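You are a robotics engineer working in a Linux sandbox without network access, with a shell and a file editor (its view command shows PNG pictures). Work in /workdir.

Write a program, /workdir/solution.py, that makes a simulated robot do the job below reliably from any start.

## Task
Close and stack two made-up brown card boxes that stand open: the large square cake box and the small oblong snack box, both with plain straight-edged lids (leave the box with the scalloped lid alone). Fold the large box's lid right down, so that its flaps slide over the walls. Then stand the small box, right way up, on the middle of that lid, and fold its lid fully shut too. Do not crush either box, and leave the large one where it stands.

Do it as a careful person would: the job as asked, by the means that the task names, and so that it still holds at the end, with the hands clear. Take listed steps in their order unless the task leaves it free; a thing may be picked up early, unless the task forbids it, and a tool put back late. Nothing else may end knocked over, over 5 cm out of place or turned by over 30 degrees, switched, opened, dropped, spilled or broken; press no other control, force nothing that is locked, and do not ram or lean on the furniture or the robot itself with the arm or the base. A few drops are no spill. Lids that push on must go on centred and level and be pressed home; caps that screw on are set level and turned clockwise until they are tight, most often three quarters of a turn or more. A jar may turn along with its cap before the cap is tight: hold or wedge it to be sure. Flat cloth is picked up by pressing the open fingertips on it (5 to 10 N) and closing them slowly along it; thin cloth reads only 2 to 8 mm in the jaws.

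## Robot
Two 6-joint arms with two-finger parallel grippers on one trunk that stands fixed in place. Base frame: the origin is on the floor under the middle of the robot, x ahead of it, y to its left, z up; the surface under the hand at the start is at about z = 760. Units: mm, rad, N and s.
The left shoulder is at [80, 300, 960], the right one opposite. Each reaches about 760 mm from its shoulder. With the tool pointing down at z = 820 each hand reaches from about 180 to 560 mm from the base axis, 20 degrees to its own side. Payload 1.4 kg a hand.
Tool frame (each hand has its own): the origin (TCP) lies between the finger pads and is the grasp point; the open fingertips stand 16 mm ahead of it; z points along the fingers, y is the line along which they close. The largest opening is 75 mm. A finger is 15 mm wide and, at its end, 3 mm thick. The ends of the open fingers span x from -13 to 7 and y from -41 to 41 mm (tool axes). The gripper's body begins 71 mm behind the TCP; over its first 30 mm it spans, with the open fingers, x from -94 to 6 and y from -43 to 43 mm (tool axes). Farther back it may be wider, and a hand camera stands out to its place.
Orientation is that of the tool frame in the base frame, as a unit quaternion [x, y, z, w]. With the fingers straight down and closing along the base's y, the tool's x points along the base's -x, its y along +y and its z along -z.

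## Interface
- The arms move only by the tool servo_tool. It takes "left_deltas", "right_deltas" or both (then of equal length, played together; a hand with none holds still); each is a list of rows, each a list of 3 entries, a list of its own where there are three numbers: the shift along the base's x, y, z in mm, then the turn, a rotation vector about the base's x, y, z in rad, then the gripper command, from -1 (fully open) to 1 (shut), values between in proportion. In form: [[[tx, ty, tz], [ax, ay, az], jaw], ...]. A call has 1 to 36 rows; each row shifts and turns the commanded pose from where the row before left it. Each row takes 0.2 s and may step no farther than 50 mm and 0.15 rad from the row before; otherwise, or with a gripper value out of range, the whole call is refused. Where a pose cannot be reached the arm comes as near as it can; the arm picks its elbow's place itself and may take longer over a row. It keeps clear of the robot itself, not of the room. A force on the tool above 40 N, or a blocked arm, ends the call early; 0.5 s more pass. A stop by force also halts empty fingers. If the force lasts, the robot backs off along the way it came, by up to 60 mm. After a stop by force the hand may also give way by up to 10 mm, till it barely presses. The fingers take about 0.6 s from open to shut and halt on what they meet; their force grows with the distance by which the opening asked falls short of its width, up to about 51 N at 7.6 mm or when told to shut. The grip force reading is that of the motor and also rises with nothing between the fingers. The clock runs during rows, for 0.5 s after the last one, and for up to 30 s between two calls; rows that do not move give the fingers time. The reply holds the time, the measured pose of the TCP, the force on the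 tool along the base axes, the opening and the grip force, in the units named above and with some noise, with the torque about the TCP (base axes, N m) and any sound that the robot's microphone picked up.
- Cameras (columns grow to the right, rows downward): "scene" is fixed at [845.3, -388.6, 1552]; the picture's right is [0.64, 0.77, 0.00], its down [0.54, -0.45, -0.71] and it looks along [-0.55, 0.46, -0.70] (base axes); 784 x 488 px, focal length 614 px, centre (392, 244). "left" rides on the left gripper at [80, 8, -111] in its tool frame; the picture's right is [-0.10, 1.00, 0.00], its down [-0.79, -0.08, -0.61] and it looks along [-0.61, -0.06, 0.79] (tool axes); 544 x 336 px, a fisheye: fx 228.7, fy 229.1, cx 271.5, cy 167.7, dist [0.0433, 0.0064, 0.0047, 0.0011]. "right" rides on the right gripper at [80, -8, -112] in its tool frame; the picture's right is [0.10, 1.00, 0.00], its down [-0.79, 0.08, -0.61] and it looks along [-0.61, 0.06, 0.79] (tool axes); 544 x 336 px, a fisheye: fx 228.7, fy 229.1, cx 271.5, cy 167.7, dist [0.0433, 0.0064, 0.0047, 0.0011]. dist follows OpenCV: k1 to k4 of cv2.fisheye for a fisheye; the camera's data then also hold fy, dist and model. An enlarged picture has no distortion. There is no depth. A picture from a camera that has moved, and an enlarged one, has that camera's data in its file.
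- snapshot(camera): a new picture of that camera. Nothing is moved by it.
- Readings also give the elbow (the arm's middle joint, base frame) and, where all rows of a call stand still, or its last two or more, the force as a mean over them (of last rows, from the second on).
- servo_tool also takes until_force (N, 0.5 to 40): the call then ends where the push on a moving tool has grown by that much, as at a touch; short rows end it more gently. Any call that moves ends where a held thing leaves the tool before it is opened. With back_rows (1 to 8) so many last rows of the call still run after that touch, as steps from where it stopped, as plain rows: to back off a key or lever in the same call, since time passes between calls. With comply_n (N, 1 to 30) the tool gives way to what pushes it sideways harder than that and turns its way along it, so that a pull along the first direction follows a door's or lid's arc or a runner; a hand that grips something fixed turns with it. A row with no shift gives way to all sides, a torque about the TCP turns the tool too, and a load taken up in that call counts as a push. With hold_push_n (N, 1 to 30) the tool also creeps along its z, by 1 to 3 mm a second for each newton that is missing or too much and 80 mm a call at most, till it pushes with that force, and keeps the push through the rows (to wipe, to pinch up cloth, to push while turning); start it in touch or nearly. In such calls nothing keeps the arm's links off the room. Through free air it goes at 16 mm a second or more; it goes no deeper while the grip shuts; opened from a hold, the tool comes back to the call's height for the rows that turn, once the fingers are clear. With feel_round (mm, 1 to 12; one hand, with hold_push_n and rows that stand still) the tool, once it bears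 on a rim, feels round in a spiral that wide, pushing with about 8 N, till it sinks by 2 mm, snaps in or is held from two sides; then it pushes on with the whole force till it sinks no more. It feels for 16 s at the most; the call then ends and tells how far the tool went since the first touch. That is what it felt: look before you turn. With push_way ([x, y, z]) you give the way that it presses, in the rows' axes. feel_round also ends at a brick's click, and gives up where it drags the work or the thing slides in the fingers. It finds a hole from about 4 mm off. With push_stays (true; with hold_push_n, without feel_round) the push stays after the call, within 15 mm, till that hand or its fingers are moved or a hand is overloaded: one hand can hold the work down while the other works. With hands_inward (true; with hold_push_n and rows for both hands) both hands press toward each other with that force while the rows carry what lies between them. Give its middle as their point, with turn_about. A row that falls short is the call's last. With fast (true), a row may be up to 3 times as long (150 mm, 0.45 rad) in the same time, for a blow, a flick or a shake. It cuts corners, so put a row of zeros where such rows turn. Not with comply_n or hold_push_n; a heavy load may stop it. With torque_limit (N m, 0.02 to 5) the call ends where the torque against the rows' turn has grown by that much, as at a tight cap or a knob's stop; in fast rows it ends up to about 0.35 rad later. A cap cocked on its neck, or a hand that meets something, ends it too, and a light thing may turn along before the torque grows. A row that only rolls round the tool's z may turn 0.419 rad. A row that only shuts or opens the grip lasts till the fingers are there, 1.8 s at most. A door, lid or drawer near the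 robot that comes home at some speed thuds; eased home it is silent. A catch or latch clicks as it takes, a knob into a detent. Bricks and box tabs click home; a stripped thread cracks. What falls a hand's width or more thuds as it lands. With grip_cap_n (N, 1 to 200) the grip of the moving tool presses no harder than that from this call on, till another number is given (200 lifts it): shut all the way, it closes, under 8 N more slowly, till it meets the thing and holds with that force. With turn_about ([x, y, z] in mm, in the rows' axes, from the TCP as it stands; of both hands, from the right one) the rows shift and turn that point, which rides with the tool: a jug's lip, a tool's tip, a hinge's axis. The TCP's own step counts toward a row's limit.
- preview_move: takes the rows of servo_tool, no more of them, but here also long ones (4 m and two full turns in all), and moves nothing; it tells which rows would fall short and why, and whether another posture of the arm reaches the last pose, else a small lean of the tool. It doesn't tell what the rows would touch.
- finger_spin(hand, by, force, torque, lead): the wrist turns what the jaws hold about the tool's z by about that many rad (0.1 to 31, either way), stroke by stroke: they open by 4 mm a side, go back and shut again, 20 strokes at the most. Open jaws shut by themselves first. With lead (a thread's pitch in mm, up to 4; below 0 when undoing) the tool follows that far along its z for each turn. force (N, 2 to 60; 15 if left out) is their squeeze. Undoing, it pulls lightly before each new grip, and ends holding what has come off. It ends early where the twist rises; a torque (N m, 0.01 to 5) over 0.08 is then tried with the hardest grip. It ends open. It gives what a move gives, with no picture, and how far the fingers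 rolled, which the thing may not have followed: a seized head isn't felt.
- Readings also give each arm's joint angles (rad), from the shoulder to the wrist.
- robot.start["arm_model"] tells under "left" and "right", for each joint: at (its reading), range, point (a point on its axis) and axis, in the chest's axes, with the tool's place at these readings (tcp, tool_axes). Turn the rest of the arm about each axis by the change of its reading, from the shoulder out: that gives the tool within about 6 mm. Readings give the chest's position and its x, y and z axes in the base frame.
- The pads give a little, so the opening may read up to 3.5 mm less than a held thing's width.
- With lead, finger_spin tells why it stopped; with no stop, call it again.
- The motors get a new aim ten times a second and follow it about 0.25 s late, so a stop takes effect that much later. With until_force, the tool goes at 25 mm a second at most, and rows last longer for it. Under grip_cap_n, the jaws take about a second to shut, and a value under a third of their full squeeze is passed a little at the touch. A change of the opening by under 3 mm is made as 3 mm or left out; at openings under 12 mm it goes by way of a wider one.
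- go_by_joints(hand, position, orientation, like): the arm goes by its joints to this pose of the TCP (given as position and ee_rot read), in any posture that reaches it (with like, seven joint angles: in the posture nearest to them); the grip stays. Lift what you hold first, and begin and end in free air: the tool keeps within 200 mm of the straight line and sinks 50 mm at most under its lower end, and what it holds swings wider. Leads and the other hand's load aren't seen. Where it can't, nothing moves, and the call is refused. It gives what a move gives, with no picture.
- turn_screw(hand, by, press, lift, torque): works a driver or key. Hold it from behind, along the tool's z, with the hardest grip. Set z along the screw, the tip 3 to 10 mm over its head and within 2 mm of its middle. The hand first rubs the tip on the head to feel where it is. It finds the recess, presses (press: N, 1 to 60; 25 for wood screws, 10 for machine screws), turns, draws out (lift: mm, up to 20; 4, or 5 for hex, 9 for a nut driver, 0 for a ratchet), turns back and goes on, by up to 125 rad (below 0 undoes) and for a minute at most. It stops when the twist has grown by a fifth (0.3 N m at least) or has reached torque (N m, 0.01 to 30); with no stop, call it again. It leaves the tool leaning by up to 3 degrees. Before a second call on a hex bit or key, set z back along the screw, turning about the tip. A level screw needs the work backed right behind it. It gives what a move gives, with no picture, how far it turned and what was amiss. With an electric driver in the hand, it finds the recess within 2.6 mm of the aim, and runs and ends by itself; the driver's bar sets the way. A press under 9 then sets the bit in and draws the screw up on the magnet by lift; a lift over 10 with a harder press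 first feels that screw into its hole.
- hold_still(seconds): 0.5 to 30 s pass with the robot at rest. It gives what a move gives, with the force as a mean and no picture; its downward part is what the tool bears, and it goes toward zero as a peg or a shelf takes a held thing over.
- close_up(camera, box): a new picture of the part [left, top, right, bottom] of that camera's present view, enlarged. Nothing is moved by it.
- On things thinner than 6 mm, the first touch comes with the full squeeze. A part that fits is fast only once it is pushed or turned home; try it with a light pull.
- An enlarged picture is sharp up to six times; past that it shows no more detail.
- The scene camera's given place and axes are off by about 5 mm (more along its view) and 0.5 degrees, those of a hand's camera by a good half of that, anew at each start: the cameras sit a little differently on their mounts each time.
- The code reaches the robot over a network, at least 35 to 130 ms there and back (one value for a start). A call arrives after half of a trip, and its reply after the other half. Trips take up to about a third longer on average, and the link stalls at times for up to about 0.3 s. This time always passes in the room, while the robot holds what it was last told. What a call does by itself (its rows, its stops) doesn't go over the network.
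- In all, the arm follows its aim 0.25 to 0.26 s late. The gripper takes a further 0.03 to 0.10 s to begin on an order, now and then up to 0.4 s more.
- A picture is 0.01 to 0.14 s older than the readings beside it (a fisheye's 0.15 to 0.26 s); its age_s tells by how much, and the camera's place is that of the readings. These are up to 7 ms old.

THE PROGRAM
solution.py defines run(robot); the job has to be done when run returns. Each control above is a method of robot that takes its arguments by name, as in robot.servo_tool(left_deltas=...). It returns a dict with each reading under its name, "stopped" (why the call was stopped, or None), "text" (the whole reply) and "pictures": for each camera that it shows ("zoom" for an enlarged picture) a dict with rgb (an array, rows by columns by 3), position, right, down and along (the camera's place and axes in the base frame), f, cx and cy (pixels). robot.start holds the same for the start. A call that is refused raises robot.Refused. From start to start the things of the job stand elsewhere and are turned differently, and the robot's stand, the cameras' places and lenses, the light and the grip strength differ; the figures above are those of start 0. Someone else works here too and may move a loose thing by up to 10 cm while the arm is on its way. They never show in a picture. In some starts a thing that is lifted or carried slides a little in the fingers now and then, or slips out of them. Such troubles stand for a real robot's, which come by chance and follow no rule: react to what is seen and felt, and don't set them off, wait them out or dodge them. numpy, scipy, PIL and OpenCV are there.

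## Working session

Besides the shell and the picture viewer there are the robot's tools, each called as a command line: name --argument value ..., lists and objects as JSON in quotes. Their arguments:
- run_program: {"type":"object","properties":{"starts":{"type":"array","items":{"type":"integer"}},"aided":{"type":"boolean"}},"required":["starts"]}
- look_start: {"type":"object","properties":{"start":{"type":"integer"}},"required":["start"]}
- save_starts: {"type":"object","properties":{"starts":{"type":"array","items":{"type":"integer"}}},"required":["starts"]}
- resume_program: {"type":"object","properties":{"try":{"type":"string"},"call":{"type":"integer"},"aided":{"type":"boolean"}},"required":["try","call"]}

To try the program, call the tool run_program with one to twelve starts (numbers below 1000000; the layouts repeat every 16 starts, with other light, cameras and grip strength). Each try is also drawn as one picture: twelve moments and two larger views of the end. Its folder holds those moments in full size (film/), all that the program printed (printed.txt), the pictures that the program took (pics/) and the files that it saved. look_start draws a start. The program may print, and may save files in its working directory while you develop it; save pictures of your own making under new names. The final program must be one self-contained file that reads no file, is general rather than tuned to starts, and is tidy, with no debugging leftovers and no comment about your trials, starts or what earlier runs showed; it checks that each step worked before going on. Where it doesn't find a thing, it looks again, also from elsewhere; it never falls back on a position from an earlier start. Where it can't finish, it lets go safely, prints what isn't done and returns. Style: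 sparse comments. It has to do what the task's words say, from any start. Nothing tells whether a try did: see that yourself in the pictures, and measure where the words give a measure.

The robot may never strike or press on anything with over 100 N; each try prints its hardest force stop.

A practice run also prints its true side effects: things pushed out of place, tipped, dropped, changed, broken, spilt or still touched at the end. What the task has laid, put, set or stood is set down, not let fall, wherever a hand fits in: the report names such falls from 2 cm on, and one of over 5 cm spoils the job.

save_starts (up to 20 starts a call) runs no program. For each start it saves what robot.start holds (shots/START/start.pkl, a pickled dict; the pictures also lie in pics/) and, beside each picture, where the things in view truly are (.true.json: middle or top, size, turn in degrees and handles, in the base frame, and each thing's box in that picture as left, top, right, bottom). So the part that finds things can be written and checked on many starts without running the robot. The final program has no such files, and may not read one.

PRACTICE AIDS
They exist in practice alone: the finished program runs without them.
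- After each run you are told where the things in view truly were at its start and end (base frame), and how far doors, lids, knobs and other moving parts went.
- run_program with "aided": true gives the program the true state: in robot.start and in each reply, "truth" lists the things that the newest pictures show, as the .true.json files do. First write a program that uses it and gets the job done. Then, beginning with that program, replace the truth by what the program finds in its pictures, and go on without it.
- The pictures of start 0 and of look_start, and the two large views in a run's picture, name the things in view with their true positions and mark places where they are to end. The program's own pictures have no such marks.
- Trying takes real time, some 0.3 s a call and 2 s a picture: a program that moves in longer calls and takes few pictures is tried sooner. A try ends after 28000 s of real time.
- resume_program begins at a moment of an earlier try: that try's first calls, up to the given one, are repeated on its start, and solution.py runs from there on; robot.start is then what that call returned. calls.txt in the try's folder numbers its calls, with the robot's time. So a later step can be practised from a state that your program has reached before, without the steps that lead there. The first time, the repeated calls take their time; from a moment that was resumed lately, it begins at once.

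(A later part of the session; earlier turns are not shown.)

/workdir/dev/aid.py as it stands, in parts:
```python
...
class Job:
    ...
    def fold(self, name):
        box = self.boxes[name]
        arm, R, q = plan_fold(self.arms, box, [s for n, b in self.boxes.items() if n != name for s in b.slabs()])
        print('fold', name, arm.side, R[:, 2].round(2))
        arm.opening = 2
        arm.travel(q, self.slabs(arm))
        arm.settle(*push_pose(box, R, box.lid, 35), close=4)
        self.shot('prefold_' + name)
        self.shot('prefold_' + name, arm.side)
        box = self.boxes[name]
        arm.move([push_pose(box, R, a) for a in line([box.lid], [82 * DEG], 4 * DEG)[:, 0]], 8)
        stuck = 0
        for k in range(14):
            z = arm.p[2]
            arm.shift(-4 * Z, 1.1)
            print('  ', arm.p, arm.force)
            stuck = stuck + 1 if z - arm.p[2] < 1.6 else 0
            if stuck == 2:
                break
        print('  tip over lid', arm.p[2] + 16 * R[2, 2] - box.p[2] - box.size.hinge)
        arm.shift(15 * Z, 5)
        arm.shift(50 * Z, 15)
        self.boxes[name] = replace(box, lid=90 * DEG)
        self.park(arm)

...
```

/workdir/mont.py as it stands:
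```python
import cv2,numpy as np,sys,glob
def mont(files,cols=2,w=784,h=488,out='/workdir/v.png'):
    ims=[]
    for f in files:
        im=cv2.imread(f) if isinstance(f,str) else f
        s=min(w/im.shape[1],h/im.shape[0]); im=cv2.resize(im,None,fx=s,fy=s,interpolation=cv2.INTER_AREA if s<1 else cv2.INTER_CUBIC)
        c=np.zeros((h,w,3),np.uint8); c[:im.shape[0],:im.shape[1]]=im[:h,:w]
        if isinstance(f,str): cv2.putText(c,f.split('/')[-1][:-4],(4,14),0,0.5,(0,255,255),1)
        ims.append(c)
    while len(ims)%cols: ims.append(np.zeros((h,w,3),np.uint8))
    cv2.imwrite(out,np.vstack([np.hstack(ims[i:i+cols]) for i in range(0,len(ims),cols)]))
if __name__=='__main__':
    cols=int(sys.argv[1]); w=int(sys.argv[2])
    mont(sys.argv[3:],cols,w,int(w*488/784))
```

View /workdir/v.png

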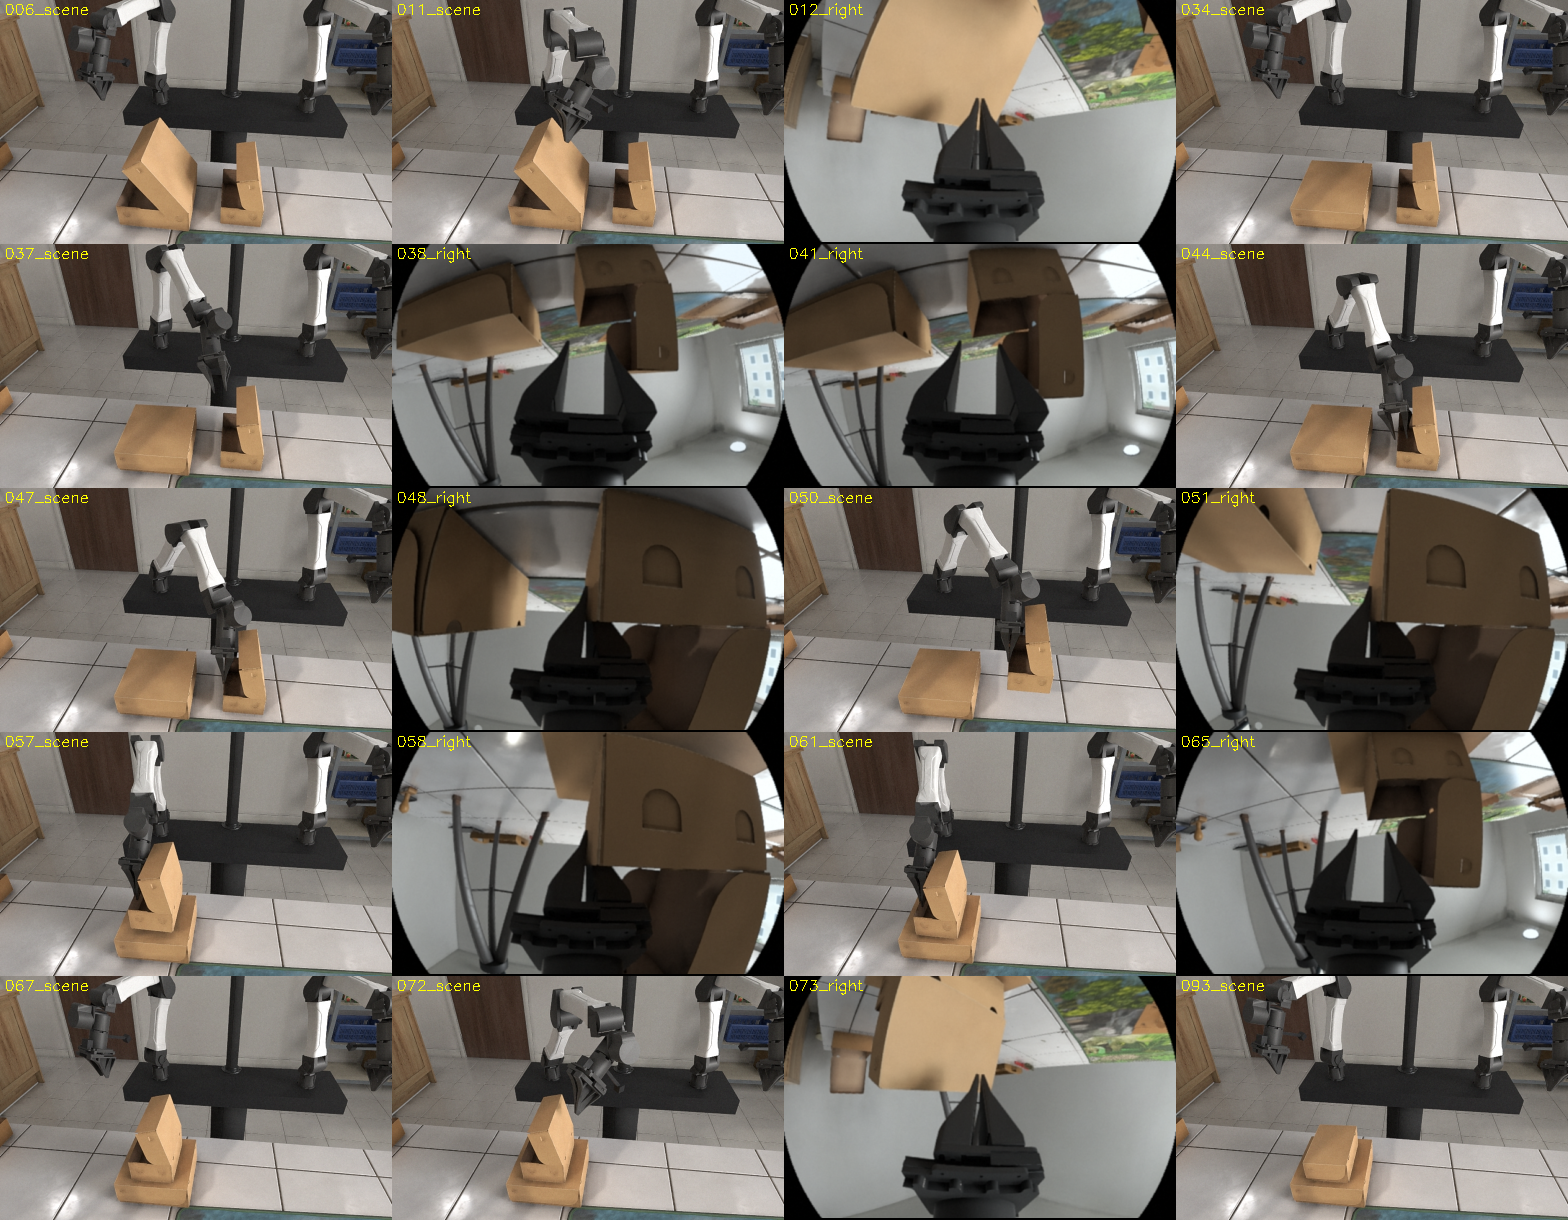

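```bash
cd /workdir
sed -i "s/^            print('  ', arm.p, arm.force)$//" dev/aid.py; cd dev; cat p0_head.py p1_arm.py p3_plan.py aid.py > ../solution.py
```

```text
(no output)
```

run_program --starts '[0,1,3,4,6,11]' --aided true

```text
start 0: the program ran to its end; ended at 115 s after 68 calls; force stops 0; side effects: none; picture: runs/010_start0/film.png
truly, at the start (base frame, mm): second large cake box lid middle [517.0, -56.0, 920.0], turned to 34.4 degrees (shut 90.0, open -30.0); small snack box middle [500.0, 140.0, 760.0], turned 0.0 degrees; top of the cake box stack top [517.0, -54.0, 920.0], turned 0.0 degrees; second small snack box lid middle [500.0, 184.0, 884.0], turned to 14.0 degrees (shut 90.0, open -30.0); second small snack box left skirt middle [418.0, 157.0, 878.0], turned to 89.3 degrees (shut 0.0, open 90.0); second small snack box left lid flap middle [420.0, 149.0, 920.0], turned to 89.3 degrees (shut 0.0, open 90.0); second small snack box left back flap middle [423.0, 172.0, 792.0], turned to 89.6 degrees (shut 0.0, open 90.0); second large cake box left front flap middle [424.0, -163.0, 799.0], turned to 89.7 degrees (shut 0.0, open 90.0); second small snack box back wall middle [500.0, 197.0, 794.0], turned to 89.3 degrees (shut 0.0, open 90.0); second large cake box front wall middle [519.0, -199.0, 799.0], turned to 89.3 degrees (shut 0.0, open 90.0); second small snack box left wall middle [421.0, 140.0, 793.0], turned to 89.3 degrees (shut 0.0, open 90.0); second small snack box front skirt middle [500.0, 144.0, 934.0], turned to 89.3 degrees (shut 0.0, open 90.0); second large cake box left lid flap middle [418.0, -128.0, 972.0], turned to 89.3 degrees (shut 0.0, open 90.0); second small snack box left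 front flap middle [423.0, 110.0, 795.0], turned to 89.6 degrees (shut 0.0, open 90.0); second large cake box left wall middle [422.0, -100.0, 797.0], turned to 89.3 degrees (shut 0.0, open 90.0); second large cake box left skirt middle [417.0, -82.0, 901.0], turned to 89.3 degrees (shut 0.0, open 90.0)
truly, at the end (base frame, mm): second large cake box lid middle [522.0, -106.0, 837.0], turned to 89.8 degrees (shut 90.0, open -30.0); small snack box middle [526.0, -113.0, 838.0], turned 0.0 degrees; second small snack box lid middle [526.0, -116.0, 904.0], turned to 90.1 degrees (shut 90.0, open -30.0); second large cake box left lid flap middle [423.0, -190.0, 804.0], turned to 89.3 degrees (shut 0.0, open 90.0); second small snack box left lid flap middle [446.0, -158.0, 877.0], turned to 89.3 degrees (shut 0.0, open 90.0); scalloped lunch box right front flap middle [375.0, -728.0, 798.0], turned to 89.7 degrees (shut 0.0, open 90.0); scalloped lunch box front wall middle [462.0, -691.0, 797.0], turned to 89.3 degrees (shut 0.0, open 90.0); second small snack box front skirt middle [526.0, -173.0, 875.0], turned to 89.3 degrees (shut 0.0, open 90.0); second small snack box left skirt middle [444.0, -115.0, 877.0], turned to 89.3 degrees (shut 0.0, open 90.0); second small snack box front wall middle [526.0, -171.0, 869.0], turned to 89.3 degrees (shut 0.0, open 90.0); second small snack box left wall middle [447.0, -113.0, 871.0], turned to 89.4 degrees (shut 0.0, open 90.0); second large cake box front skirt middle [522.0, -205.0, 803.0], turned to 89.3 degrees (shut 0.0, open 90.0); second large cake box front wall middle [522.0, -202.0, 797.0], turned to 89.6 degrees (shut 0.0, open 90.0); second large cake box left skirt middle [422.0, -105.0, 805.0], turned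 to 89.3 degrees (shut 0.0, open 90.0); second large cake box left wall middle [425.0, -103.0, 799.0], turned to 89.5 degrees (shut 0.0, open 90.0); second small snack box left back flap middle [449.0, -82.0, 870.0], turned to 89.6 degrees (shut 0.0, open 90.0)
truly, parts that move: second large cake box lid turns from 90 (shut) to -30 (open) degrees: 34.4 at the start, 34.4 to 89.8 on the way, 89.8 at the end; second small snack box lid turns from 90 (shut) to -30 (open) degrees: 14 at the start, 14 to 90.1 on the way, 90.1 at the end; second small snack box left skirt turns from 0 (shut) to 90 (open) degrees: 89.3 at the start, 89.3 to 89.3 on the way, 89.3 at the end; second small snack box left lid flap turns from 0 (shut) to 90 (open) degrees: 89.3 at the start, 89.3 to 89.3 on the way, 89.3 at the end; second small snack box left back flap turns from 0 (shut) to 90 (open) degrees: 89.6 at the start, 89.6 to 89.6 on the way, 89.6 at the end; second large cake box left front flap turns from 0 (shut) to 90 (open) degrees: 89.7 at the start, 89.7 to 89.7 on the way, 89.7 at the end; second small snack box back wall turns from 0 (shut) to 90 (open) degrees: 89.3 at the start, 89.3 to 90.7 on the way, 90.7 at the end; second large cake box front wall turns from 0 (shut) to 90 (open) degrees: 89.3 at the start, 89.3 to 89.6 on the way, 89.6 at the end
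.7} | small {centre: [500.0, 140.0, 760.0], yaw: 0.0, tilt: 0} | small lid {centre: [500.0, 184.0, 884.0], now: 14.0}
  width 0.3
gripped scene large lid {centre: [522.0, -105.0, 837.0], now: 89.7} | small {centre: [499.0, 139.0, 761.0], yaw: 1.0, tilt: 0} | small lid {centre: [499.0, 183.0, 884.0], now: 14.8}
gripped right large lid {centre: [522.0, -105.0, 837.0], now: 89.7} | small {centre: [499.0, 139.0, 761.0], yaw: 1.0, tilt: 0} | small lid {centre: [499.0, 183.0, 884.0], now: 14.8}
  width 0.3 [-3.7 -4.1 84.1]
lifted scene large lid {centre: [522.0, -105.0, 837.0], now: 89.7} | small {centre: [493.0, 134.0, 840.0], yaw: 1.0, tilt: 4} | small lid {centre: [496.0, 183.0, 960.0], now: 15.8}
lifted right large lid {centre: [522.0, -105.0, 837.0], now: 89.7} | small {centre: [493.0, 134.0, 840.0], yaw: 1.0, tilt: 4} | small lid {centre: [496.0, 183.0, 960.0], now: 15.8}
over scene large lid {centre: [522.0, -105.0, 837.0], now: 89.7} | small {centre: [518.0, -106.0, 863.0], yaw: 0.0, tilt: 3} | small lid {centre: [521.0, -58.0, 984.0], now: 15.7}
over right large lid {centre: [522.0, -105.0, 837.0], now: 89.7} | small {centre: [518.0, -106.0, 863.0], yaw: 0.0, tilt: 3} | small lid {centre: [521.0, -58.0, 984.0], now: 15.7}
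down scene large {centre: [522.0, -102.0, 762.0], yaw: 0.0, tilt: 1} | large lid {centre: [522.0, -105.0, 837.0], now: 89.7} | small {centre: [522.0, -106.0, 840.0], yaw: 0.0, tilt: 1} | small lid {centre: [521.0, -62.0, 962.0], now: 15.7}
released right large lid {centre: [522.0, -105.0, 837.0], now: 89.7} | small {centre: [522.0, -105.0, 838.0], yaw: 0.0, tilt: 1} | small lid {centre: [522.0, -65.0, 962.0], now: 14.6}
placed scene large lid {centre: [522.0, -105.0, 837.0], now: 89.7} | small {centre: [522.0, -105.0, 838.0], yaw: 0.0, tilt: 1} | small lid {centre: [522.0, -65.0, 962.0], now: 14.6}
fold small left [ 0.38 -0.66 -0.64]
prefold_small scene large lid {centre: [522.0, -105.0, 837.0], now: 89.7} | small {centre: [522.0, -105.0, 838.0], yaw: 0.0, tilt: 1} | small lid {centre: [522.0, -65.0, 962.0], now: 14.6}
prefold_small left large lid {centre: [522.0, -105.0, 837.0], now: 89.7} | small {centre: [522.0, -105.0, 838.0], yaw: 0.0, tilt: 1} | small lid {centre: [522.0, -65.0, 962.0], now: 14.6}
   !! 103.1 thud None
  tip over lid 11.215398245015422
end scene large lid {centre: [522.0, -106.0, 837.0], now: 89.8} | small {centre: [526.0, -113.0, 838.0], yaw: 0.0, tilt: 1} | small lid {centre: [526.0, -116.0, 904.0], now: 90.1}

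start 1: the program ran to its end; ended at 115 s after 69 calls; force stops 0; side effects: none; picture: runs/010_start1/film.png
truly, at the start (base frame, mm): second large cake box lid middle [517.0, -6.0, 920.0], turned to 34.4 degrees (shut 90.0, open -30.0); small snack box middle [500.0, 190.0, 760.0], turned 0.0 degrees; top of the cake box stack top [517.0, -4.0, 920.0], turned 0.0 degrees; second small snack box lid middle [500.0, 234.0, 884.0], turned to 14.0 degrees (shut 90.0, open -30.0); second small snack box left skirt middle [418.0, 207.0, 878.0], turned to 89.3 degrees (shut 0.0, open 90.0); second small snack box left lid flap middle [420.0, 199.0, 920.0], turned to 89.3 degrees (shut 0.0, open 90.0); second small snack box left back flap middle [423.0, 222.0, 792.0], turned to 89.6 degrees (shut 0.0, open 90.0); second small snack box left wall middle [421.0, 190.0, 793.0], turned to 89.3 degrees (shut 0.0, open 90.0); second small snack box back wall middle [500.0, 247.0, 794.0], turned to 89.3 degrees (shut 0.0, open 90.0); second small snack box front skirt middle [500.0, 194.0, 934.0], turned to 89.3 degrees (shut 0.0, open 90.0); second small snack box left front flap middle [423.0, 160.0, 795.0], turned to 89.6 degrees (shut 0.0, open 90.0); second large cake box left front flap middle [424.0, -113.0, 799.0], turned to 89.7 degrees (shut 0.0, open 90.0); second small snack box right skirt middle [582.0, 207.0, 878.0], turned to 89.3 degrees (shut 0.0, open 90.0); second large cake box front wall middle [519.0, -149.0, 799.0], turned to 89.3 degrees (shut 0.0, open 90.0); second small snack box right lid flap middle [580.0, 199.0, 920.0], turned to 89.3 degrees (shut 0.0, open 90.0); second small snack box right back flap middle [577.0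, 222.0, 792.0], turned to 89.6 degrees (shut 0.0, open 90.0)
truly, at the end (base frame, mm): second large cake box lid middle [527.0, -59.0, 837.0], turned to 89.8 degrees (shut 90.0, open -30.0); small snack box middle [529.0, -69.0, 838.0], turned 1.0 degrees; second small snack box lid middle [529.0, -72.0, 904.0], turned to 90.1 degrees (shut 90.0, open -30.0); scalloped lunch box right front flap middle [375.0, -678.0, 798.0], turned to 89.7 degrees (shut 0.0, open 90.0); scalloped lunch box front wall middle [462.0, -641.0, 797.0], turned to 89.3 degrees (shut 0.0, open 90.0); scalloped lunch box right wall middle [376.0, -733.0, 797.0], turned to 89.3 degrees (shut 0.0, open 90.0); second large cake box left lid flap middle [428.0, -144.0, 804.0], turned to 89.3 degrees (shut 0.0, open 90.0); second small snack box left lid flap middle [450.0, -116.0, 877.0], turned to 89.3 degrees (shut 0.0, open 90.0); second small snack box left front flap middle [452.0, -101.0, 871.0], turned to 89.6 degrees (shut 0.0, open 90.0); scalloped lunch box left front flap middle [551.0, -672.0, 798.0], turned to 89.7 degrees (shut 0.0, open 90.0); second small snack box front skirt middle [530.0, -129.0, 875.0], turned to 89.3 degrees (shut 0.0, open 90.0); second small snack box front wall middle [530.0, -126.0, 869.0], turned to 89.3 degrees (shut 0.0, open 90.0); second large cake box front skirt middle [527.0, -159.0, 803.0], turned to 89.3 degrees (shut 0.0, open 90.0); second small snack box left skirt middle [447.0, -73.0, 877.0], turned to 89.3 degrees (shut 0.0, open 90.0); scalloped lunch box middle [465.0, -730.0, 760.0], turned -178.0 degrees; second large cake box front wall middle [527.0, -156.0, 797.0], turned to 89.6 degrees (shut 0.0, open 90.0)
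truly, parts that move: second large cake box lid turns from 90 (shut) to -30 (open) degrees: 34.4 at the start, 34.4 to 89.8 on the way, 89.8 at the end; second small snack box lid turns from 90 (shut) to -30 (open) degrees: 14 at the start, 7.6 to 90.1 on the way, 90.1 at the end; second small snack box left skirt turns from 0 (shut) to 90 (open) degrees: 89.3 at the start, 89.3 to 89.3 on the way, 89.3 at the end; second small snack box left lid flap turns from 0 (shut) to 90 (open) degrees: 89.3 at the start, 89.3 to 89.3 on the way, 89.3 at the end; second small snack box left back flap turns from 0 (shut) to 90 (open) degrees: 89.6 at the start, 89.6 to 89.6 on the way, 89.6 at the end; second small snack box left wall turns from 0 (shut) to 90 (open) degrees: 89.3 at the start, 89.3 to 89.4 on the way, 89.4 at the end; second small snack box back wall turns from 0 (shut) to 90 (open) degrees: 89.3 at the start, 89.3 to 90.7 on the way, 90.7 at the end; second small snack box front skirt turns from 0 (shut) to 90 (open) degrees: 89.3 at the start, 89.3 to 89.3 on the way, 89.3 at the end
4.0], now: 14.0}
in scene large lid {centre: [524.0, -57.0, 837.0], now: 89.8} | small {centre: [500.0, 190.0, 760.0], yaw: 0.0, tilt: 0} | small lid {centre: [500.0, 234.0, 884.0], now: 14.0}
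  width 0.4
gripped scene large lid {centre: [524.0, -57.0, 837.0], now: 89.8} | small {centre: [501.0, 191.0, 761.0], yaw: -1.0, tilt: 1} | small lid {centre: [502.0, 234.0, 885.0], now: 14.0}
gripped right large lid {centre: [524.0, -57.0, 837.0], now: 89.8} | small {centre: [501.0, 191.0, 761.0], yaw: -1.0, tilt: 1} | small lid {centre: [502.0, 234.0, 885.0], now: 14.0}
  width 0.4 [-1.8 -2.8 80.4]
lifted scene large lid {centre: [524.0, -57.0, 837.0], now: 89.8} | small {centre: [497.0, 188.0, 839.0], yaw: -1.0, tilt: 2} | small lid {centre: [501.0, 235.0, 961.0], now: 14.1}
lifted right large lid {centre: [524.0, -57.0, 837.0], now: 89.8} | small {centre: [497.0, 188.0, 839.0], yaw: -1.0, tilt: 2} | small lid {centre: [501.0, 235.0, 961.0], now: 14.1}
over scene large lid {centre: [524.0, -57.0, 837.0], now: 89.8} | small {centre: [524.0, -56.0, 870.0], yaw: -1.0, tilt: 1} | small lid {centre: [527.0, -12.0, 993.0], now: 14.1}
over right large lid {centre: [524.0, -57.0, 837.0], now: 89.8} | small {centre: [524.0, -56.0, 870.0], yaw: -1.0, tilt: 1} | small lid {centre: [527.0, -12.0, 993.0], now: 14.1}
down scene large lid {centre: [524.0, -57.0, 837.0], now: 89.8} | small {centre: [525.0, -56.0, 846.0], yaw: -1.0, tilt: 0} | small lid {centre: [527.0, -12.0, 969.0], now: 14.1}
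released right large lid {centre: [524.0, -57.0, 837.0], now: 89.7} | small {centre: [525.0, -59.0, 838.0], yaw: 0.0, tilt: 1} | small lid {centre: [525.0, -18.0, 962.0], now: 14.0}
placed scene large lid {centre: [524.0, -57.0, 837.0], now: 89.7} | small {centre: [525.0, -59.0, 838.0], yaw: 0.0, tilt: 1} | small lid {centre: [525.0, -18.0, 962.0], now: 14.0}
fold small left [ 0.32 -0.56 -0.77]
prefold_small scene large lid {centre: [524.0, -57.0, 837.0], now: 89.7} | small {centre: [525.0, -59.0, 838.0], yaw: 0.0, tilt: 1} | small lid {centre: [525.0, -18.0, 962.0], now: 14.0}
prefold_small left large lid {centre: [524.0, -57.0, 837.0], now: 89.7} | small {centre: [525.0, -59.0, 838.0], yaw: 0.0, tilt: 1} | small lid {centre: [525.0, -18.0, 962.0], now: 14.0}
   !! 103.0 thud None
  tip over lid 4.843288910096362
end scene large lid {centre: [527.0, -59.0, 837.0], now: 89.8} | small {centre: [529.0, -69.0, 838.0], yaw: 1.0, tilt: 1} | small lid {centre: [529.0, -72.0, 904.0], now: 90.1}

start 3: the program ran to its end; ended at 121 s after 74 calls; force stops 0; side effects: none; picture: runs/010_start3/film.png
truly, at the start (base frame, mm): second large cake box lid middle [467.0, -156.0, 920.0], turned to 34.4 degrees (shut 90.0, open -30.0); small snack box middle [450.0, 40.0, 760.0], turned 0.0 degrees; top of the cake box stack top [467.0, -154.0, 920.0], turned 0.0 degrees; second small snack box lid middle [450.0, 84.0, 884.0], turned to 14.0 degrees (shut 90.0, open -30.0); second large cake box left front flap middle [374.0, -263.0, 799.0], turned to 89.7 degrees (shut 0.0, open 90.0); second large cake box front wall middle [469.0, -299.0, 799.0], turned to 89.3 degrees (shut 0.0, open 90.0); second large cake box left lid flap middle [368.0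, -228.0, 972.0], turned to 89.3 degrees (shut 0.0, open 90.0); second large cake box left skirt middle [367.0, -182.0, 901.0], turned to 89.3 degrees (shut 0.0, open 90.0); second large cake box left wall middle [372.0, -200.0, 797.0], turned to 89.3 degrees (shut 0.0, open 90.0); second large cake box front skirt middle [466.0, -237.0, 986.0], turned to 89.3 degrees (shut 0.0, open 90.0); large cake box middle [470.0, -200.0, 762.0], turned 0.0 degrees; second large cake box right front flap middle [565.0, -263.0, 802.0], turned to 89.7 degrees (shut 0.0, open 90.0); second large cake box left back flap middle [374.0, -128.0, 796.0], turned to 89.7 degrees (shut 0.0, open 90.0); second large cake box right lid flap middle [565.0, -228.0, 976.0], turned to 89.3 degrees (shut 0.0, open 90.0); second large cake box right skirt middle [568.0, -182.0, 905.0], turned to 89.3 degrees (shut 0.0, open 90.0); second large cake box right wall middle [567.0, -200.0, 801.0], turned to 89.3 degrees (shut 0.0, open 90.0)
truly, at the end (base frame, mm): second large cake box lid middle [472.0, -203.0, 837.0], turned to 89.8 degrees (shut 90.0, open -30.0); small snack box middle [474.0, -203.0, 838.0], turned 2.0 degrees; second small snack box lid middle [474.0, -206.0, 904.0], turned to 90.1 degrees (shut 90.0, open -30.0); second small snack box left lid flap middle [395.0, -251.0, 877.0], turned to 89.3 degrees (shut 0.0, open 90.0); second large cake box left lid flap middle [373.0, -288.0, 804.0], turned to 89.3 degrees (shut 0.0, open 90.0); second small snack box left front flap middle [397.0, -236.0, 871.0], turned to 89.6 degrees (shut 0.0, open 90.0); second small snack box left skirt middle [392.0, -208.0, 877.0], turned to 89.3 degrees (shut 0.0, open 90.0); second small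 snack box front skirt middle [476.0, -263.0, 875.0], turned to 89.3 degrees (shut 0.0, open 90.0); second small snack box left wall middle [395.0, -206.0, 871.0], turned to 89.4 degrees (shut 0.0, open 90.0); second small snack box front wall middle [476.0, -260.0, 869.0], turned to 89.3 degrees (shut 0.0, open 90.0); second large cake box front skirt middle [472.0, -303.0, 803.0], turned to 89.3 degrees (shut 0.0, open 90.0); second small snack box left back flap middle [395.0, -174.0, 870.0], turned to 89.6 degrees (shut 0.0, open 90.0); second large cake box left skirt middle [371.0, -203.0, 805.0], turned to 89.3 degrees (shut 0.0, open 90.0); second large cake box left wall middle [374.0, -201.0, 799.0], turned to 89.5 degrees (shut 0.0, open 90.0); second small snack box right lid flap middle [555.0, -245.0, 877.0], turned to 89.3 degrees (shut 0.0, open 90.0); sixth folded box blank right back flap middle [554.0, 511.0, 772.0], turned to -0.3 degrees (shut 0.0, open 90.0)
truly, parts that move: second large cake box lid turns from 90 (shut) to -30 (open) degrees: 34.4 at the start, 34.4 to 89.8 on the way, 89.8 at the end; second small snack box lid turns from 90 (shut) to -30 (open) degrees: 14 at the start, 13.2 to 90.1 on the way, 90.1 at the end; second large cake box left front flap turns from 0 (shut) to 90 (open) degrees: 89.7 at the start, 89.7 to 89.7 on the way, 89.7 at the end; second large cake box front wall turns from 0 (shut) to 90 (open) degrees: 89.3 at the start, 89.3 to 89.6 on the way, 89.6 at the end; second large cake box left lid flap turns from 0 (shut) to 90 (open) degrees: 89.3 at the start, 89.3 to 89.3 on the way, 89.3 at the end; second large cake box left skirt turns from 0 (shut) to 90 (open) degrees: 89.3 at the start, 89.3 to 89.3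 on the way, 89.3 at the end; second large cake box left wall turns from 0 (shut) to 90 (open) degrees: 89.3 at the start, 89.3 to 89.5 on the way, 89.5 at the end; second large cake box front skirt turns from 0 (shut) to 90 (open) degrees: 89.3 at the start, 89.3 to 89.3 on the way, 89.3 at the end
.0, 884.0], now: 14.0}
in scene large lid {centre: [472.0, -203.0, 837.0], now: 89.7} | small {centre: [450.0, 40.0, 760.0], yaw: 0.0, tilt: 0} | small lid {centre: [450.0, 84.0, 884.0], now: 14.0}
  width 0.0
gripped scene large lid {centre: [472.0, -203.0, 837.0], now: 89.7} | small {centre: [448.0, 43.0, 762.0], yaw: 4.0, tilt: 1} | small lid {centre: [445.0, 89.0, 884.0], now: 14.0}
gripped right large lid {centre: [472.0, -203.0, 837.0], now: 89.7} | small {centre: [448.0, 43.0, 762.0], yaw: 4.0, tilt: 1} | small lid {centre: [445.0, 89.0, 884.0], now: 14.0}
  width 0.0 [-4.2 -5.3 88.1]
lifted scene large lid {centre: [472.0, -203.0, 837.0], now: 89.7} | small {centre: [442.0, 36.0, 846.0], yaw: 3.0, tilt: 5} | small lid {centre: [443.0, 90.0, 965.0], now: 13.9}
lifted right large lid {centre: [472.0, -203.0, 837.0], now: 89.7} | small {centre: [442.0, 36.0, 846.0], yaw: 3.0, tilt: 5} | small lid {centre: [443.0, 90.0, 965.0], now: 13.9}
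over scene large lid {centre: [472.0, -203.0, 837.0], now: 89.7} | small {centre: [471.0, -205.0, 865.0], yaw: 3.0, tilt: 5} | small lid {centre: [470.0, -151.0, 984.0], now: 14.0}
over right large lid {centre: [472.0, -203.0, 837.0], now: 89.7} | small {centre: [471.0, -205.0, 865.0], yaw: 3.0, tilt: 5} | small lid {centre: [470.0, -151.0, 984.0], now: 14.0}
down scene large lid {centre: [472.0, -203.0, 837.0], now: 89.7} | small {centre: [474.0, -204.0, 842.0], yaw: 3.0, tilt: 3} | small lid {centre: [472.0, -154.0, 963.0], now: 14.2}
released right large lid {centre: [472.0, -203.0, 837.0], now: 89.7} | small {centre: [474.0, -203.0, 838.0], yaw: 2.0, tilt: 1} | small lid {centre: [472.0, -162.0, 962.0], now: 14.2}
placed scene large lid {centre: [472.0, -203.0, 837.0], now: 89.7} | small {centre: [474.0, -203.0, 838.0], yaw: 2.0, tilt: 1} | small lid {centre: [472.0, -162.0, 962.0], now: 14.2}
fold small right [ 0.54 -0.54 -0.64]
prefold_small scene large lid {centre: [472.0, -203.0, 837.0], now: 89.7} | small {centre: [474.0, -203.0, 838.0], yaw: 2.0, tilt: 1} | small lid {centre: [472.0, -162.0, 962.0], now: 14.2}
prefold_small right large lid {centre: [472.0, -203.0, 837.0], now: 89.7} | small {centre: [474.0, -203.0, 838.0], yaw: 2.0, tilt: 1} | small lid {centre: [472.0, -162.0, 962.0], now: 14.2}
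  tip over lid -4.1846017549845556
end scene large lid {centre: [472.0, -203.0, 837.0], now: 89.8} | small {centre: [474.0, -203.0, 838.0], yaw: 2.0, tilt: 1} | small lid {centre: [474.0, -206.0, 904.0], now: 90.1}

start 4: the program ran to its end; ended at 122 s after 74 calls; force stops 0; side effects: none; picture: runs/010_start4/film.png
truly, at the start (base frame, mm): second large cake box lid middle [567.0, -56.0, 920.0], turned to 34.4 degrees (shut 90.0, open -30.0); small snack box middle [550.0, 140.0, 760.0], turned 0.0 degrees; top of the cake box stack top [567.0, -54.0, 920.0], turned 0.0 degrees; second small snack box lid middle [550.0, 184.0, 884.0], turned to 14.0 degrees (shut 90.0, open -30.0); second small snack box left skirt middle [468.0, 157.0, 878.0], turned to 89.3 degrees (shut 0.0, open 90.0); second small snack box left lid flap middle [470.0, 149.0, 920.0], turned to 89.3 degrees (shut 0.0, open 90.0); second large cake box left front flap middle [474.0, -163.0, 799.0], turned to 89.7 degrees (shut 0.0, open 90.0); second small snack box left back flap middle [473.0, 172.0, 792.0], turned to 89.6 degrees (shut 0.0, open 90.0); second small snack box left wall middle [471.0, 140.0, 793.0], turned to 89.3 degrees (shut 0.0, open 90.0); second large cake box left lid flap middle [468.0, -128.0, 972.0], turned to 89.3 degrees (shut 0.0, open 90.0); second small snack box back wall middle [550.0, 197.0, 794.0], turned to 89.3 degrees (shut 0.0, open 90.0); second large cake box front wall middle [569.0, -199.0, 799.0], turned to 89.3 degrees (shut 0.0, open 90.0); second small snack box front skirt middle [550.0, 144.0, 934.0], turned to 89.3 degrees (shut 0.0, open 90.0); second small snack box left front flap middle [473.0, 110.0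, 795.0], turned to 89.6 degrees (shut 0.0, open 90.0); second large cake box left skirt middle [467.0, -82.0, 901.0], turned to 89.3 degrees (shut 0.0, open 90.0); second large cake box left wall middle [472.0, -100.0, 797.0], turned to 89.3 degrees (shut 0.0, open 90.0)
truly, at the end (base frame, mm): second large cake box lid middle [571.0, -105.0, 837.0], turned to 89.8 degrees (shut 90.0, open -30.0); small snack box middle [574.0, -126.0, 837.0], turned 0.0 degrees; second small snack box lid middle [574.0, -129.0, 904.0], turned to 90.1 degrees (shut 90.0, open -30.0); second small snack box left lid flap middle [494.0, -172.0, 876.0], turned to 89.3 degrees (shut 0.0, open 90.0); second large cake box left lid flap middle [473.0, -189.0, 804.0], turned to 89.3 degrees (shut 0.0, open 90.0); second small snack box left front flap middle [497.0, -157.0, 871.0], turned to 89.6 degrees (shut 0.0, open 90.0); second small snack box left skirt middle [492.0, -129.0, 876.0], turned to 89.3 degrees (shut 0.0, open 90.0); scalloped lunch box right front flap middle [425.0, -728.0, 798.0], turned to 89.7 degrees (shut 0.0, open 90.0); second small snack box left wall middle [495.0, -127.0, 870.0], turned to 89.4 degrees (shut 0.0, open 90.0); second small snack box front skirt middle [574.0, -187.0, 874.0], turned to 89.3 degrees (shut 0.0, open 90.0); scalloped lunch box front wall middle [512.0, -691.0, 797.0], turned to 89.3 degrees (shut 0.0, open 90.0); second small snack box front wall middle [574.0, -184.0, 869.0], turned to 89.3 degrees (shut 0.0, open 90.0); second large cake box front skirt middle [572.0, -204.0, 803.0], turned to 89.3 degrees (shut 0.0, open 90.0); second small snack box left back flap middle [497.0, -95.0, 869.0], turned to 89.6 degrees (shut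 0.0, open 90.0); second large cake box front wall middle [572.0, -201.0, 797.0], turned to 89.6 degrees (shut 0.0, open 90.0); second large cake box left skirt middle [471.0, -105.0, 805.0], turned to 89.3 degrees (shut 0.0, open 90.0)
truly, parts that move: second large cake box lid turns from 90 (shut) to -30 (open) degrees: 34.4 at the start, 34.4 to 89.8 on the way, 89.8 at the end; second small snack box lid turns from 90 (shut) to -30 (open) degrees: 14 at the start, 14 to 90.1 on the way, 90.1 at the end; second small snack box left skirt turns from 0 (shut) to 90 (open) degrees: 89.3 at the start, 89.3 to 89.3 on the way, 89.3 at the end; second small snack box left lid flap turns from 0 (shut) to 90 (open) degrees: 89.3 at the start, 89.3 to 89.3 on the way, 89.3 at the end; second large cake box left front flap turns from 0 (shut) to 90 (open) degrees: 89.7 at the start, 89.7 to 89.7 on the way, 89.7 at the end; second small snack box left back flap turns from 0 (shut) to 90 (open) degrees: 89.6 at the start, 89.6 to 89.6 on the way, 89.6 at the end; second small snack box left wall turns from 0 (shut) to 90 (open) degrees: 89.3 at the start, 89.3 to 89.4 on the way, 89.4 at the end; second large cake box left lid flap turns from 0 (shut) to 90 (open) degrees: 89.3 at the start, 89.3 to 89.3 on the way, 89.3 at the end
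, now: 14.0}
in scene large lid {centre: [571.0, -104.0, 837.0], now: 89.7} | small {centre: [550.0, 140.0, 760.0], yaw: 0.0, tilt: 0} | small lid {centre: [550.0, 184.0, 884.0], now: 14.0}
  width 0.0
gripped scene large lid {centre: [571.0, -104.0, 837.0], now: 89.7} | small {centre: [551.0, 132.0, 761.0], yaw: -1.0, tilt: 0} | small lid {centre: [551.0, 176.0, 884.0], now: 15.0}
gripped right large lid {centre: [571.0, -104.0, 837.0], now: 89.7} | small {centre: [551.0, 132.0, 761.0], yaw: -1.0, tilt: 0} | small lid {centre: [551.0, 176.0, 884.0], now: 15.0}
  width 0.0 [-3.1 -3.6 80.7]
lifted scene large lid {centre: [571.0, -104.0, 837.0], now: 89.7} | small {centre: [546.0, 128.0, 837.0], yaw: -1.0, tilt: 4} | small lid {centre: [551.0, 179.0, 957.0], now: 14.8}
lifted right large lid {centre: [571.0, -104.0, 837.0], now: 89.7} | small {centre: [546.0, 128.0, 837.0], yaw: -1.0, tilt: 4} | small lid {centre: [551.0, 179.0, 957.0], now: 14.8}
over scene large lid {centre: [571.0, -104.0, 837.0], now: 89.7} | small {centre: [569.0, -109.0, 866.0], yaw: -1.0, tilt: 3} | small lid {centre: [574.0, -61.0, 987.0], now: 14.9}
over right large lid {centre: [571.0, -104.0, 837.0], now: 89.7} | small {centre: [569.0, -109.0, 866.0], yaw: -1.0, tilt: 3} | small lid {centre: [574.0, -61.0, 987.0], now: 14.9}
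down scene large lid {centre: [571.0, -104.0, 837.0], now: 89.7} | small {centre: [570.0, -109.0, 841.0], yaw: -1.0, tilt: 1} | small lid {centre: [572.0, -63.0, 963.0], now: 14.9}
released right large lid {centre: [571.0, -104.0, 837.0], now: 89.8} | small {centre: [570.0, -109.0, 838.0], yaw: -1.0, tilt: 1} | small lid {centre: [571.0, -69.0, 962.0], now: 15.5}
placed scene large lid {centre: [571.0, -104.0, 837.0], now: 89.8} | small {centre: [570.0, -109.0, 838.0], yaw: -1.0, tilt: 1} | small lid {centre: [571.0, -69.0, 962.0], now: 15.5}
fold small left [ 0.66 -0.38 -0.64]
prefold_small scene large lid {centre: [571.0, -104.0, 837.0], now: 89.8} | small {centre: [570.0, -109.0, 838.0], yaw: -1.0, tilt: 1} | small lid {centre: [571.0, -69.0, 962.0], now: 15.5}
prefold_small left large lid {centre: [571.0, -104.0, 837.0], now: 89.8} | small {centre: [570.0, -109.0, 838.0], yaw: -1.0, tilt: 1} | small lid {centre: [571.0, -69.0, 962.0], now: 15.5}
  tip over lid 7.115398245015399
end scene large lid {centre: [571.0, -105.0, 837.0], now: 89.8} | small {centre: [574.0, -126.0, 837.0], yaw: 0.0, tilt: 1} | small lid {centre: [574.0, -129.0, 904.0], now: 90.1}

start 6: the program ran to its end; ended at 117 s after 73 calls; force stops 0; side effects: none; picture: runs/010_start6/film.png
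truly, at the start (base frame, mm): second large cake box lid middle [567.0, -156.0, 920.0], turned to 34.4 degrees (shut 90.0, open -30.0); small snack box middle [550.0, 40.0, 760.0], turned 0.0 degrees; top of the cake box stack top [567.0, -154.0, 920.0], turned 0.0 degrees; second small snack box lid middle [550.0, 84.0, 884.0], turned to 14.0 degrees (shut 90.0, open -30.0); second large cake box left front flap middle [474.0, -263.0, 799.0], turned to 89.7 degrees (shut 0.0, open 90.0); second large cake box left lid flap middle [468.0, -228.0, 972.0], turned to 89.3 degrees (shut 0.0, open 90.0); second large cake box left skirt middle [467.0, -182.0, 901.0], turned to 89.3 degrees (shut 0.0, open 90.0); second large cake box left wall middle [472.0, -200.0, 797.0], turned to 89.3 degrees (shut 0.0, open 90.0); second large cake box left back flap middle [474.0, -128.0, 796.0], turned to 89.7 degrees (shut 0.0, open 90.0); second small snack box left skirt middle [468.0, 57.0, 878.0], turned to 89.3 degrees (shut 0.0, open 90.0); second small snack box left back flap middle [473.0, 72.0, 792.0], turned to 89.6 degrees (shut 0.0, open 90.0); second small snack box left lid flap middle [470.0, 49.0, 920.0], turned to 89.3 degrees (shut 0.0, open 90.0); second small snack box back wall middle [550.0, 97.0, 794.0], turned to 89.3 degrees (shut 0.0, open 90.0); second large cake box front wall middle [569.0, -299.0, 799.0], turned to 89.3 degrees (shut 0.0, open 90.0); second large cake box front skirt middle [566.0, -237.0, 986.0], turned to 89.3 degrees (shut 0.0, open 90.0); second small snack box left wall middle [471.0, 40.0, 793.0], turned to 89.3 degrees (shut 0.0, open 90.0)
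truly, at the end (base frame, mm): second large cake box lid middle [572.0, -204.0, 837.0], turned to 89.8 degrees (shut 90.0, open -30.0); small snack box middle [557.0, 60.0, 760.0], turned -4.0 degrees; top of the cake box stack top [572.0, -202.0, 838.0], turned 0.0 degrees; second small snack box lid middle [557.0, 59.0, 827.0], turned to 90.1 degrees (shut 90.0, open -30.0); second large cake box left lid flap middle [473.0, -288.0, 804.0], turned to 89.3 degrees (shut 0.0, open 90.0); second large cake box left skirt middle [471.0, -203.0, 805.0], turned to 89.3 degrees (shut 0.0, open 90.0); second large cake box left wall middle [474.0, -201.0, 799.0], turned to 89.5 degrees (shut 0.0, open 90.0); second large cake box front skirt middle [572.0, -303.0, 803.0], turned to 89.3 degrees (shut 0.0, open 90.0); first creased box blank right front flap middle [472.0, 713.0, 792.0], turned to 65.6 degrees (shut 0.0, open 90.0); third creased box blank right front flap middle [472.0, 720.0, 793.0], turned to 61.4 degrees (shut 0.0, open 90.0); fourteenth creased box blank right front flap middle [502.0, 759.0, 807.0], turned to 44.0 degrees (shut 0.0, open 90.0); sixth folded box blank right back flap middle [654.0, 511.0, 772.0], turned to -0.3 degrees (shut 0.0, open 90.0); seventh folded box blank right back flap middle [656.0, 533.0, 776.0], turned to -0.1 degrees (shut 0.0, open 90.0); second small snack box left back flap middle [482.0, 97.0, 792.0], turned to 89.6 degrees (shut 0.0, open 90.0); sixth folded box blank right skirt middle [653.0, 553.0, 776.0], turned to 0.2 degrees (shut 0.0, open 90.0); sixth folded box blank right wall middle [629.0, 616.0, 777.0], turned to -0.4 degrees (shut 0.0, open 90.0)
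truly, parts that move: second large cake box lid turns from 90 (shut) to -30 (open) degrees: 34.4 at the start, 34.4 to 89.8 on the way, 89.8 at the end; second small snack box lid turns from 90 (shut) to -30 (open) degrees: 14 at the start, 14 to 90.1 on the way, 90.1 at the end; second large cake box left front flap turns from 0 (shut) to 90 (open) degrees: 89.7 at the start, 89.7 to 89.7 on the way, 89.7 at the end; second large cake box left lid flap turns from 0 (shut) to 90 (open) degrees: 89.3 at the start, 89.3 to 89.3 on the way, 89.3 at the end; second large cake box left skirt turns from 0 (shut) to 90 (open) degrees: 89.3 at the start, 89.3 to 89.3 on the way, 89.3 at the end; second large cake box left wall turns from 0 (shut) to 90 (open) degrees: 89.3 at the start, 89.3 to 89.5 on the way, 89.5 at the end; second large cake box left back flap turns from 0 (shut) to 90 (open) degrees: 89.7 at the start, 89.7 to 89.7 on the way, 89.7 at the end; second small snack box left skirt turns from 0 (shut) to 90 (open) degrees: 89.3 at the start, 89.3 to 89.3 on the way, 89.3 at the end
 -204.0, 837.0], now: 89.8} | small {centre: [558.0, 61.0, 760.0], yaw: -4.0, tilt: 0} | small lid {centre: [560.0, 103.0, 883.0], now: 16.1}
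gripped right large lid {centre: [572.0, -204.0, 837.0], now: 89.8} | small {centre: [558.0, 61.0, 760.0], yaw: -4.0, tilt: 0} | small lid {centre: [560.0, 103.0, 883.0], now: 16.1}
  width 0.0 [-2.7 -2.3 86.3]
lifted scene large lid {centre: [572.0, -204.0, 837.0], now: 89.8} | small {centre: [558.0, 61.0, 760.0], yaw: -4.0, tilt: 0} | small lid {centre: [560.0, 103.0, 883.0], now: 16.1}
lifted right large lid {centre: [572.0, -204.0, 837.0], now: 89.8} | small {centre: [558.0, 61.0, 760.0], yaw: -4.0, tilt: 0} | small lid {centre: [560.0, 103.0, 883.0], now: 16.1}
over scene large {centre: [572.0, -201.0, 762.0], yaw: 0.0, tilt: 1} | large lid {centre: [572.0, -204.0, 837.0], now: 89.8} | small {centre: [558.0, 61.0, 760.0], yaw: -4.0, tilt: 0} | small lid {centre: [560.0, 103.0, 883.0], now: 16.1}
over right large {centre: [572.0, -201.0, 762.0], yaw: 0.0, tilt: 1} | large lid {centre: [572.0, -204.0, 837.0], now: 89.8} | small {centre: [558.0, 61.0, 760.0], yaw: -4.0, tilt: 0} | small lid {centre: [560.0, 103.0, 883.0], now: 16.1}
down scene large {centre: [572.0, -201.0, 762.0], yaw: 0.0, tilt: 1} | large lid {centre: [572.0, -204.0, 837.0], now: 89.8} | small {centre: [558.0, 61.0, 760.0], yaw: -4.0, tilt: 0} | small lid {centre: [560.0, 103.0, 883.0], now: 16.1}
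released right large {centre: [572.0, -201.0, 762.0], yaw: 0.0, tilt: 1} | large lid {centre: [572.0, -204.0, 837.0], now: 89.8} | small {centre: [558.0, 61.0, 760.0], yaw: -4.0, tilt: 0} | small lid {centre: [560.0, 103.0, 883.0], now: 16.1}
placed scene large lid {centre: [572.0, -204.0, 837.0], now: 89.8} | small {centre: [558.0, 61.0, 760.0], yaw: -4.0, tilt: 0} | small lid {centre: [560.0, 103.0, 883.0], now: 16.1}
fold small left [ 0.17 -0.62 -0.77]
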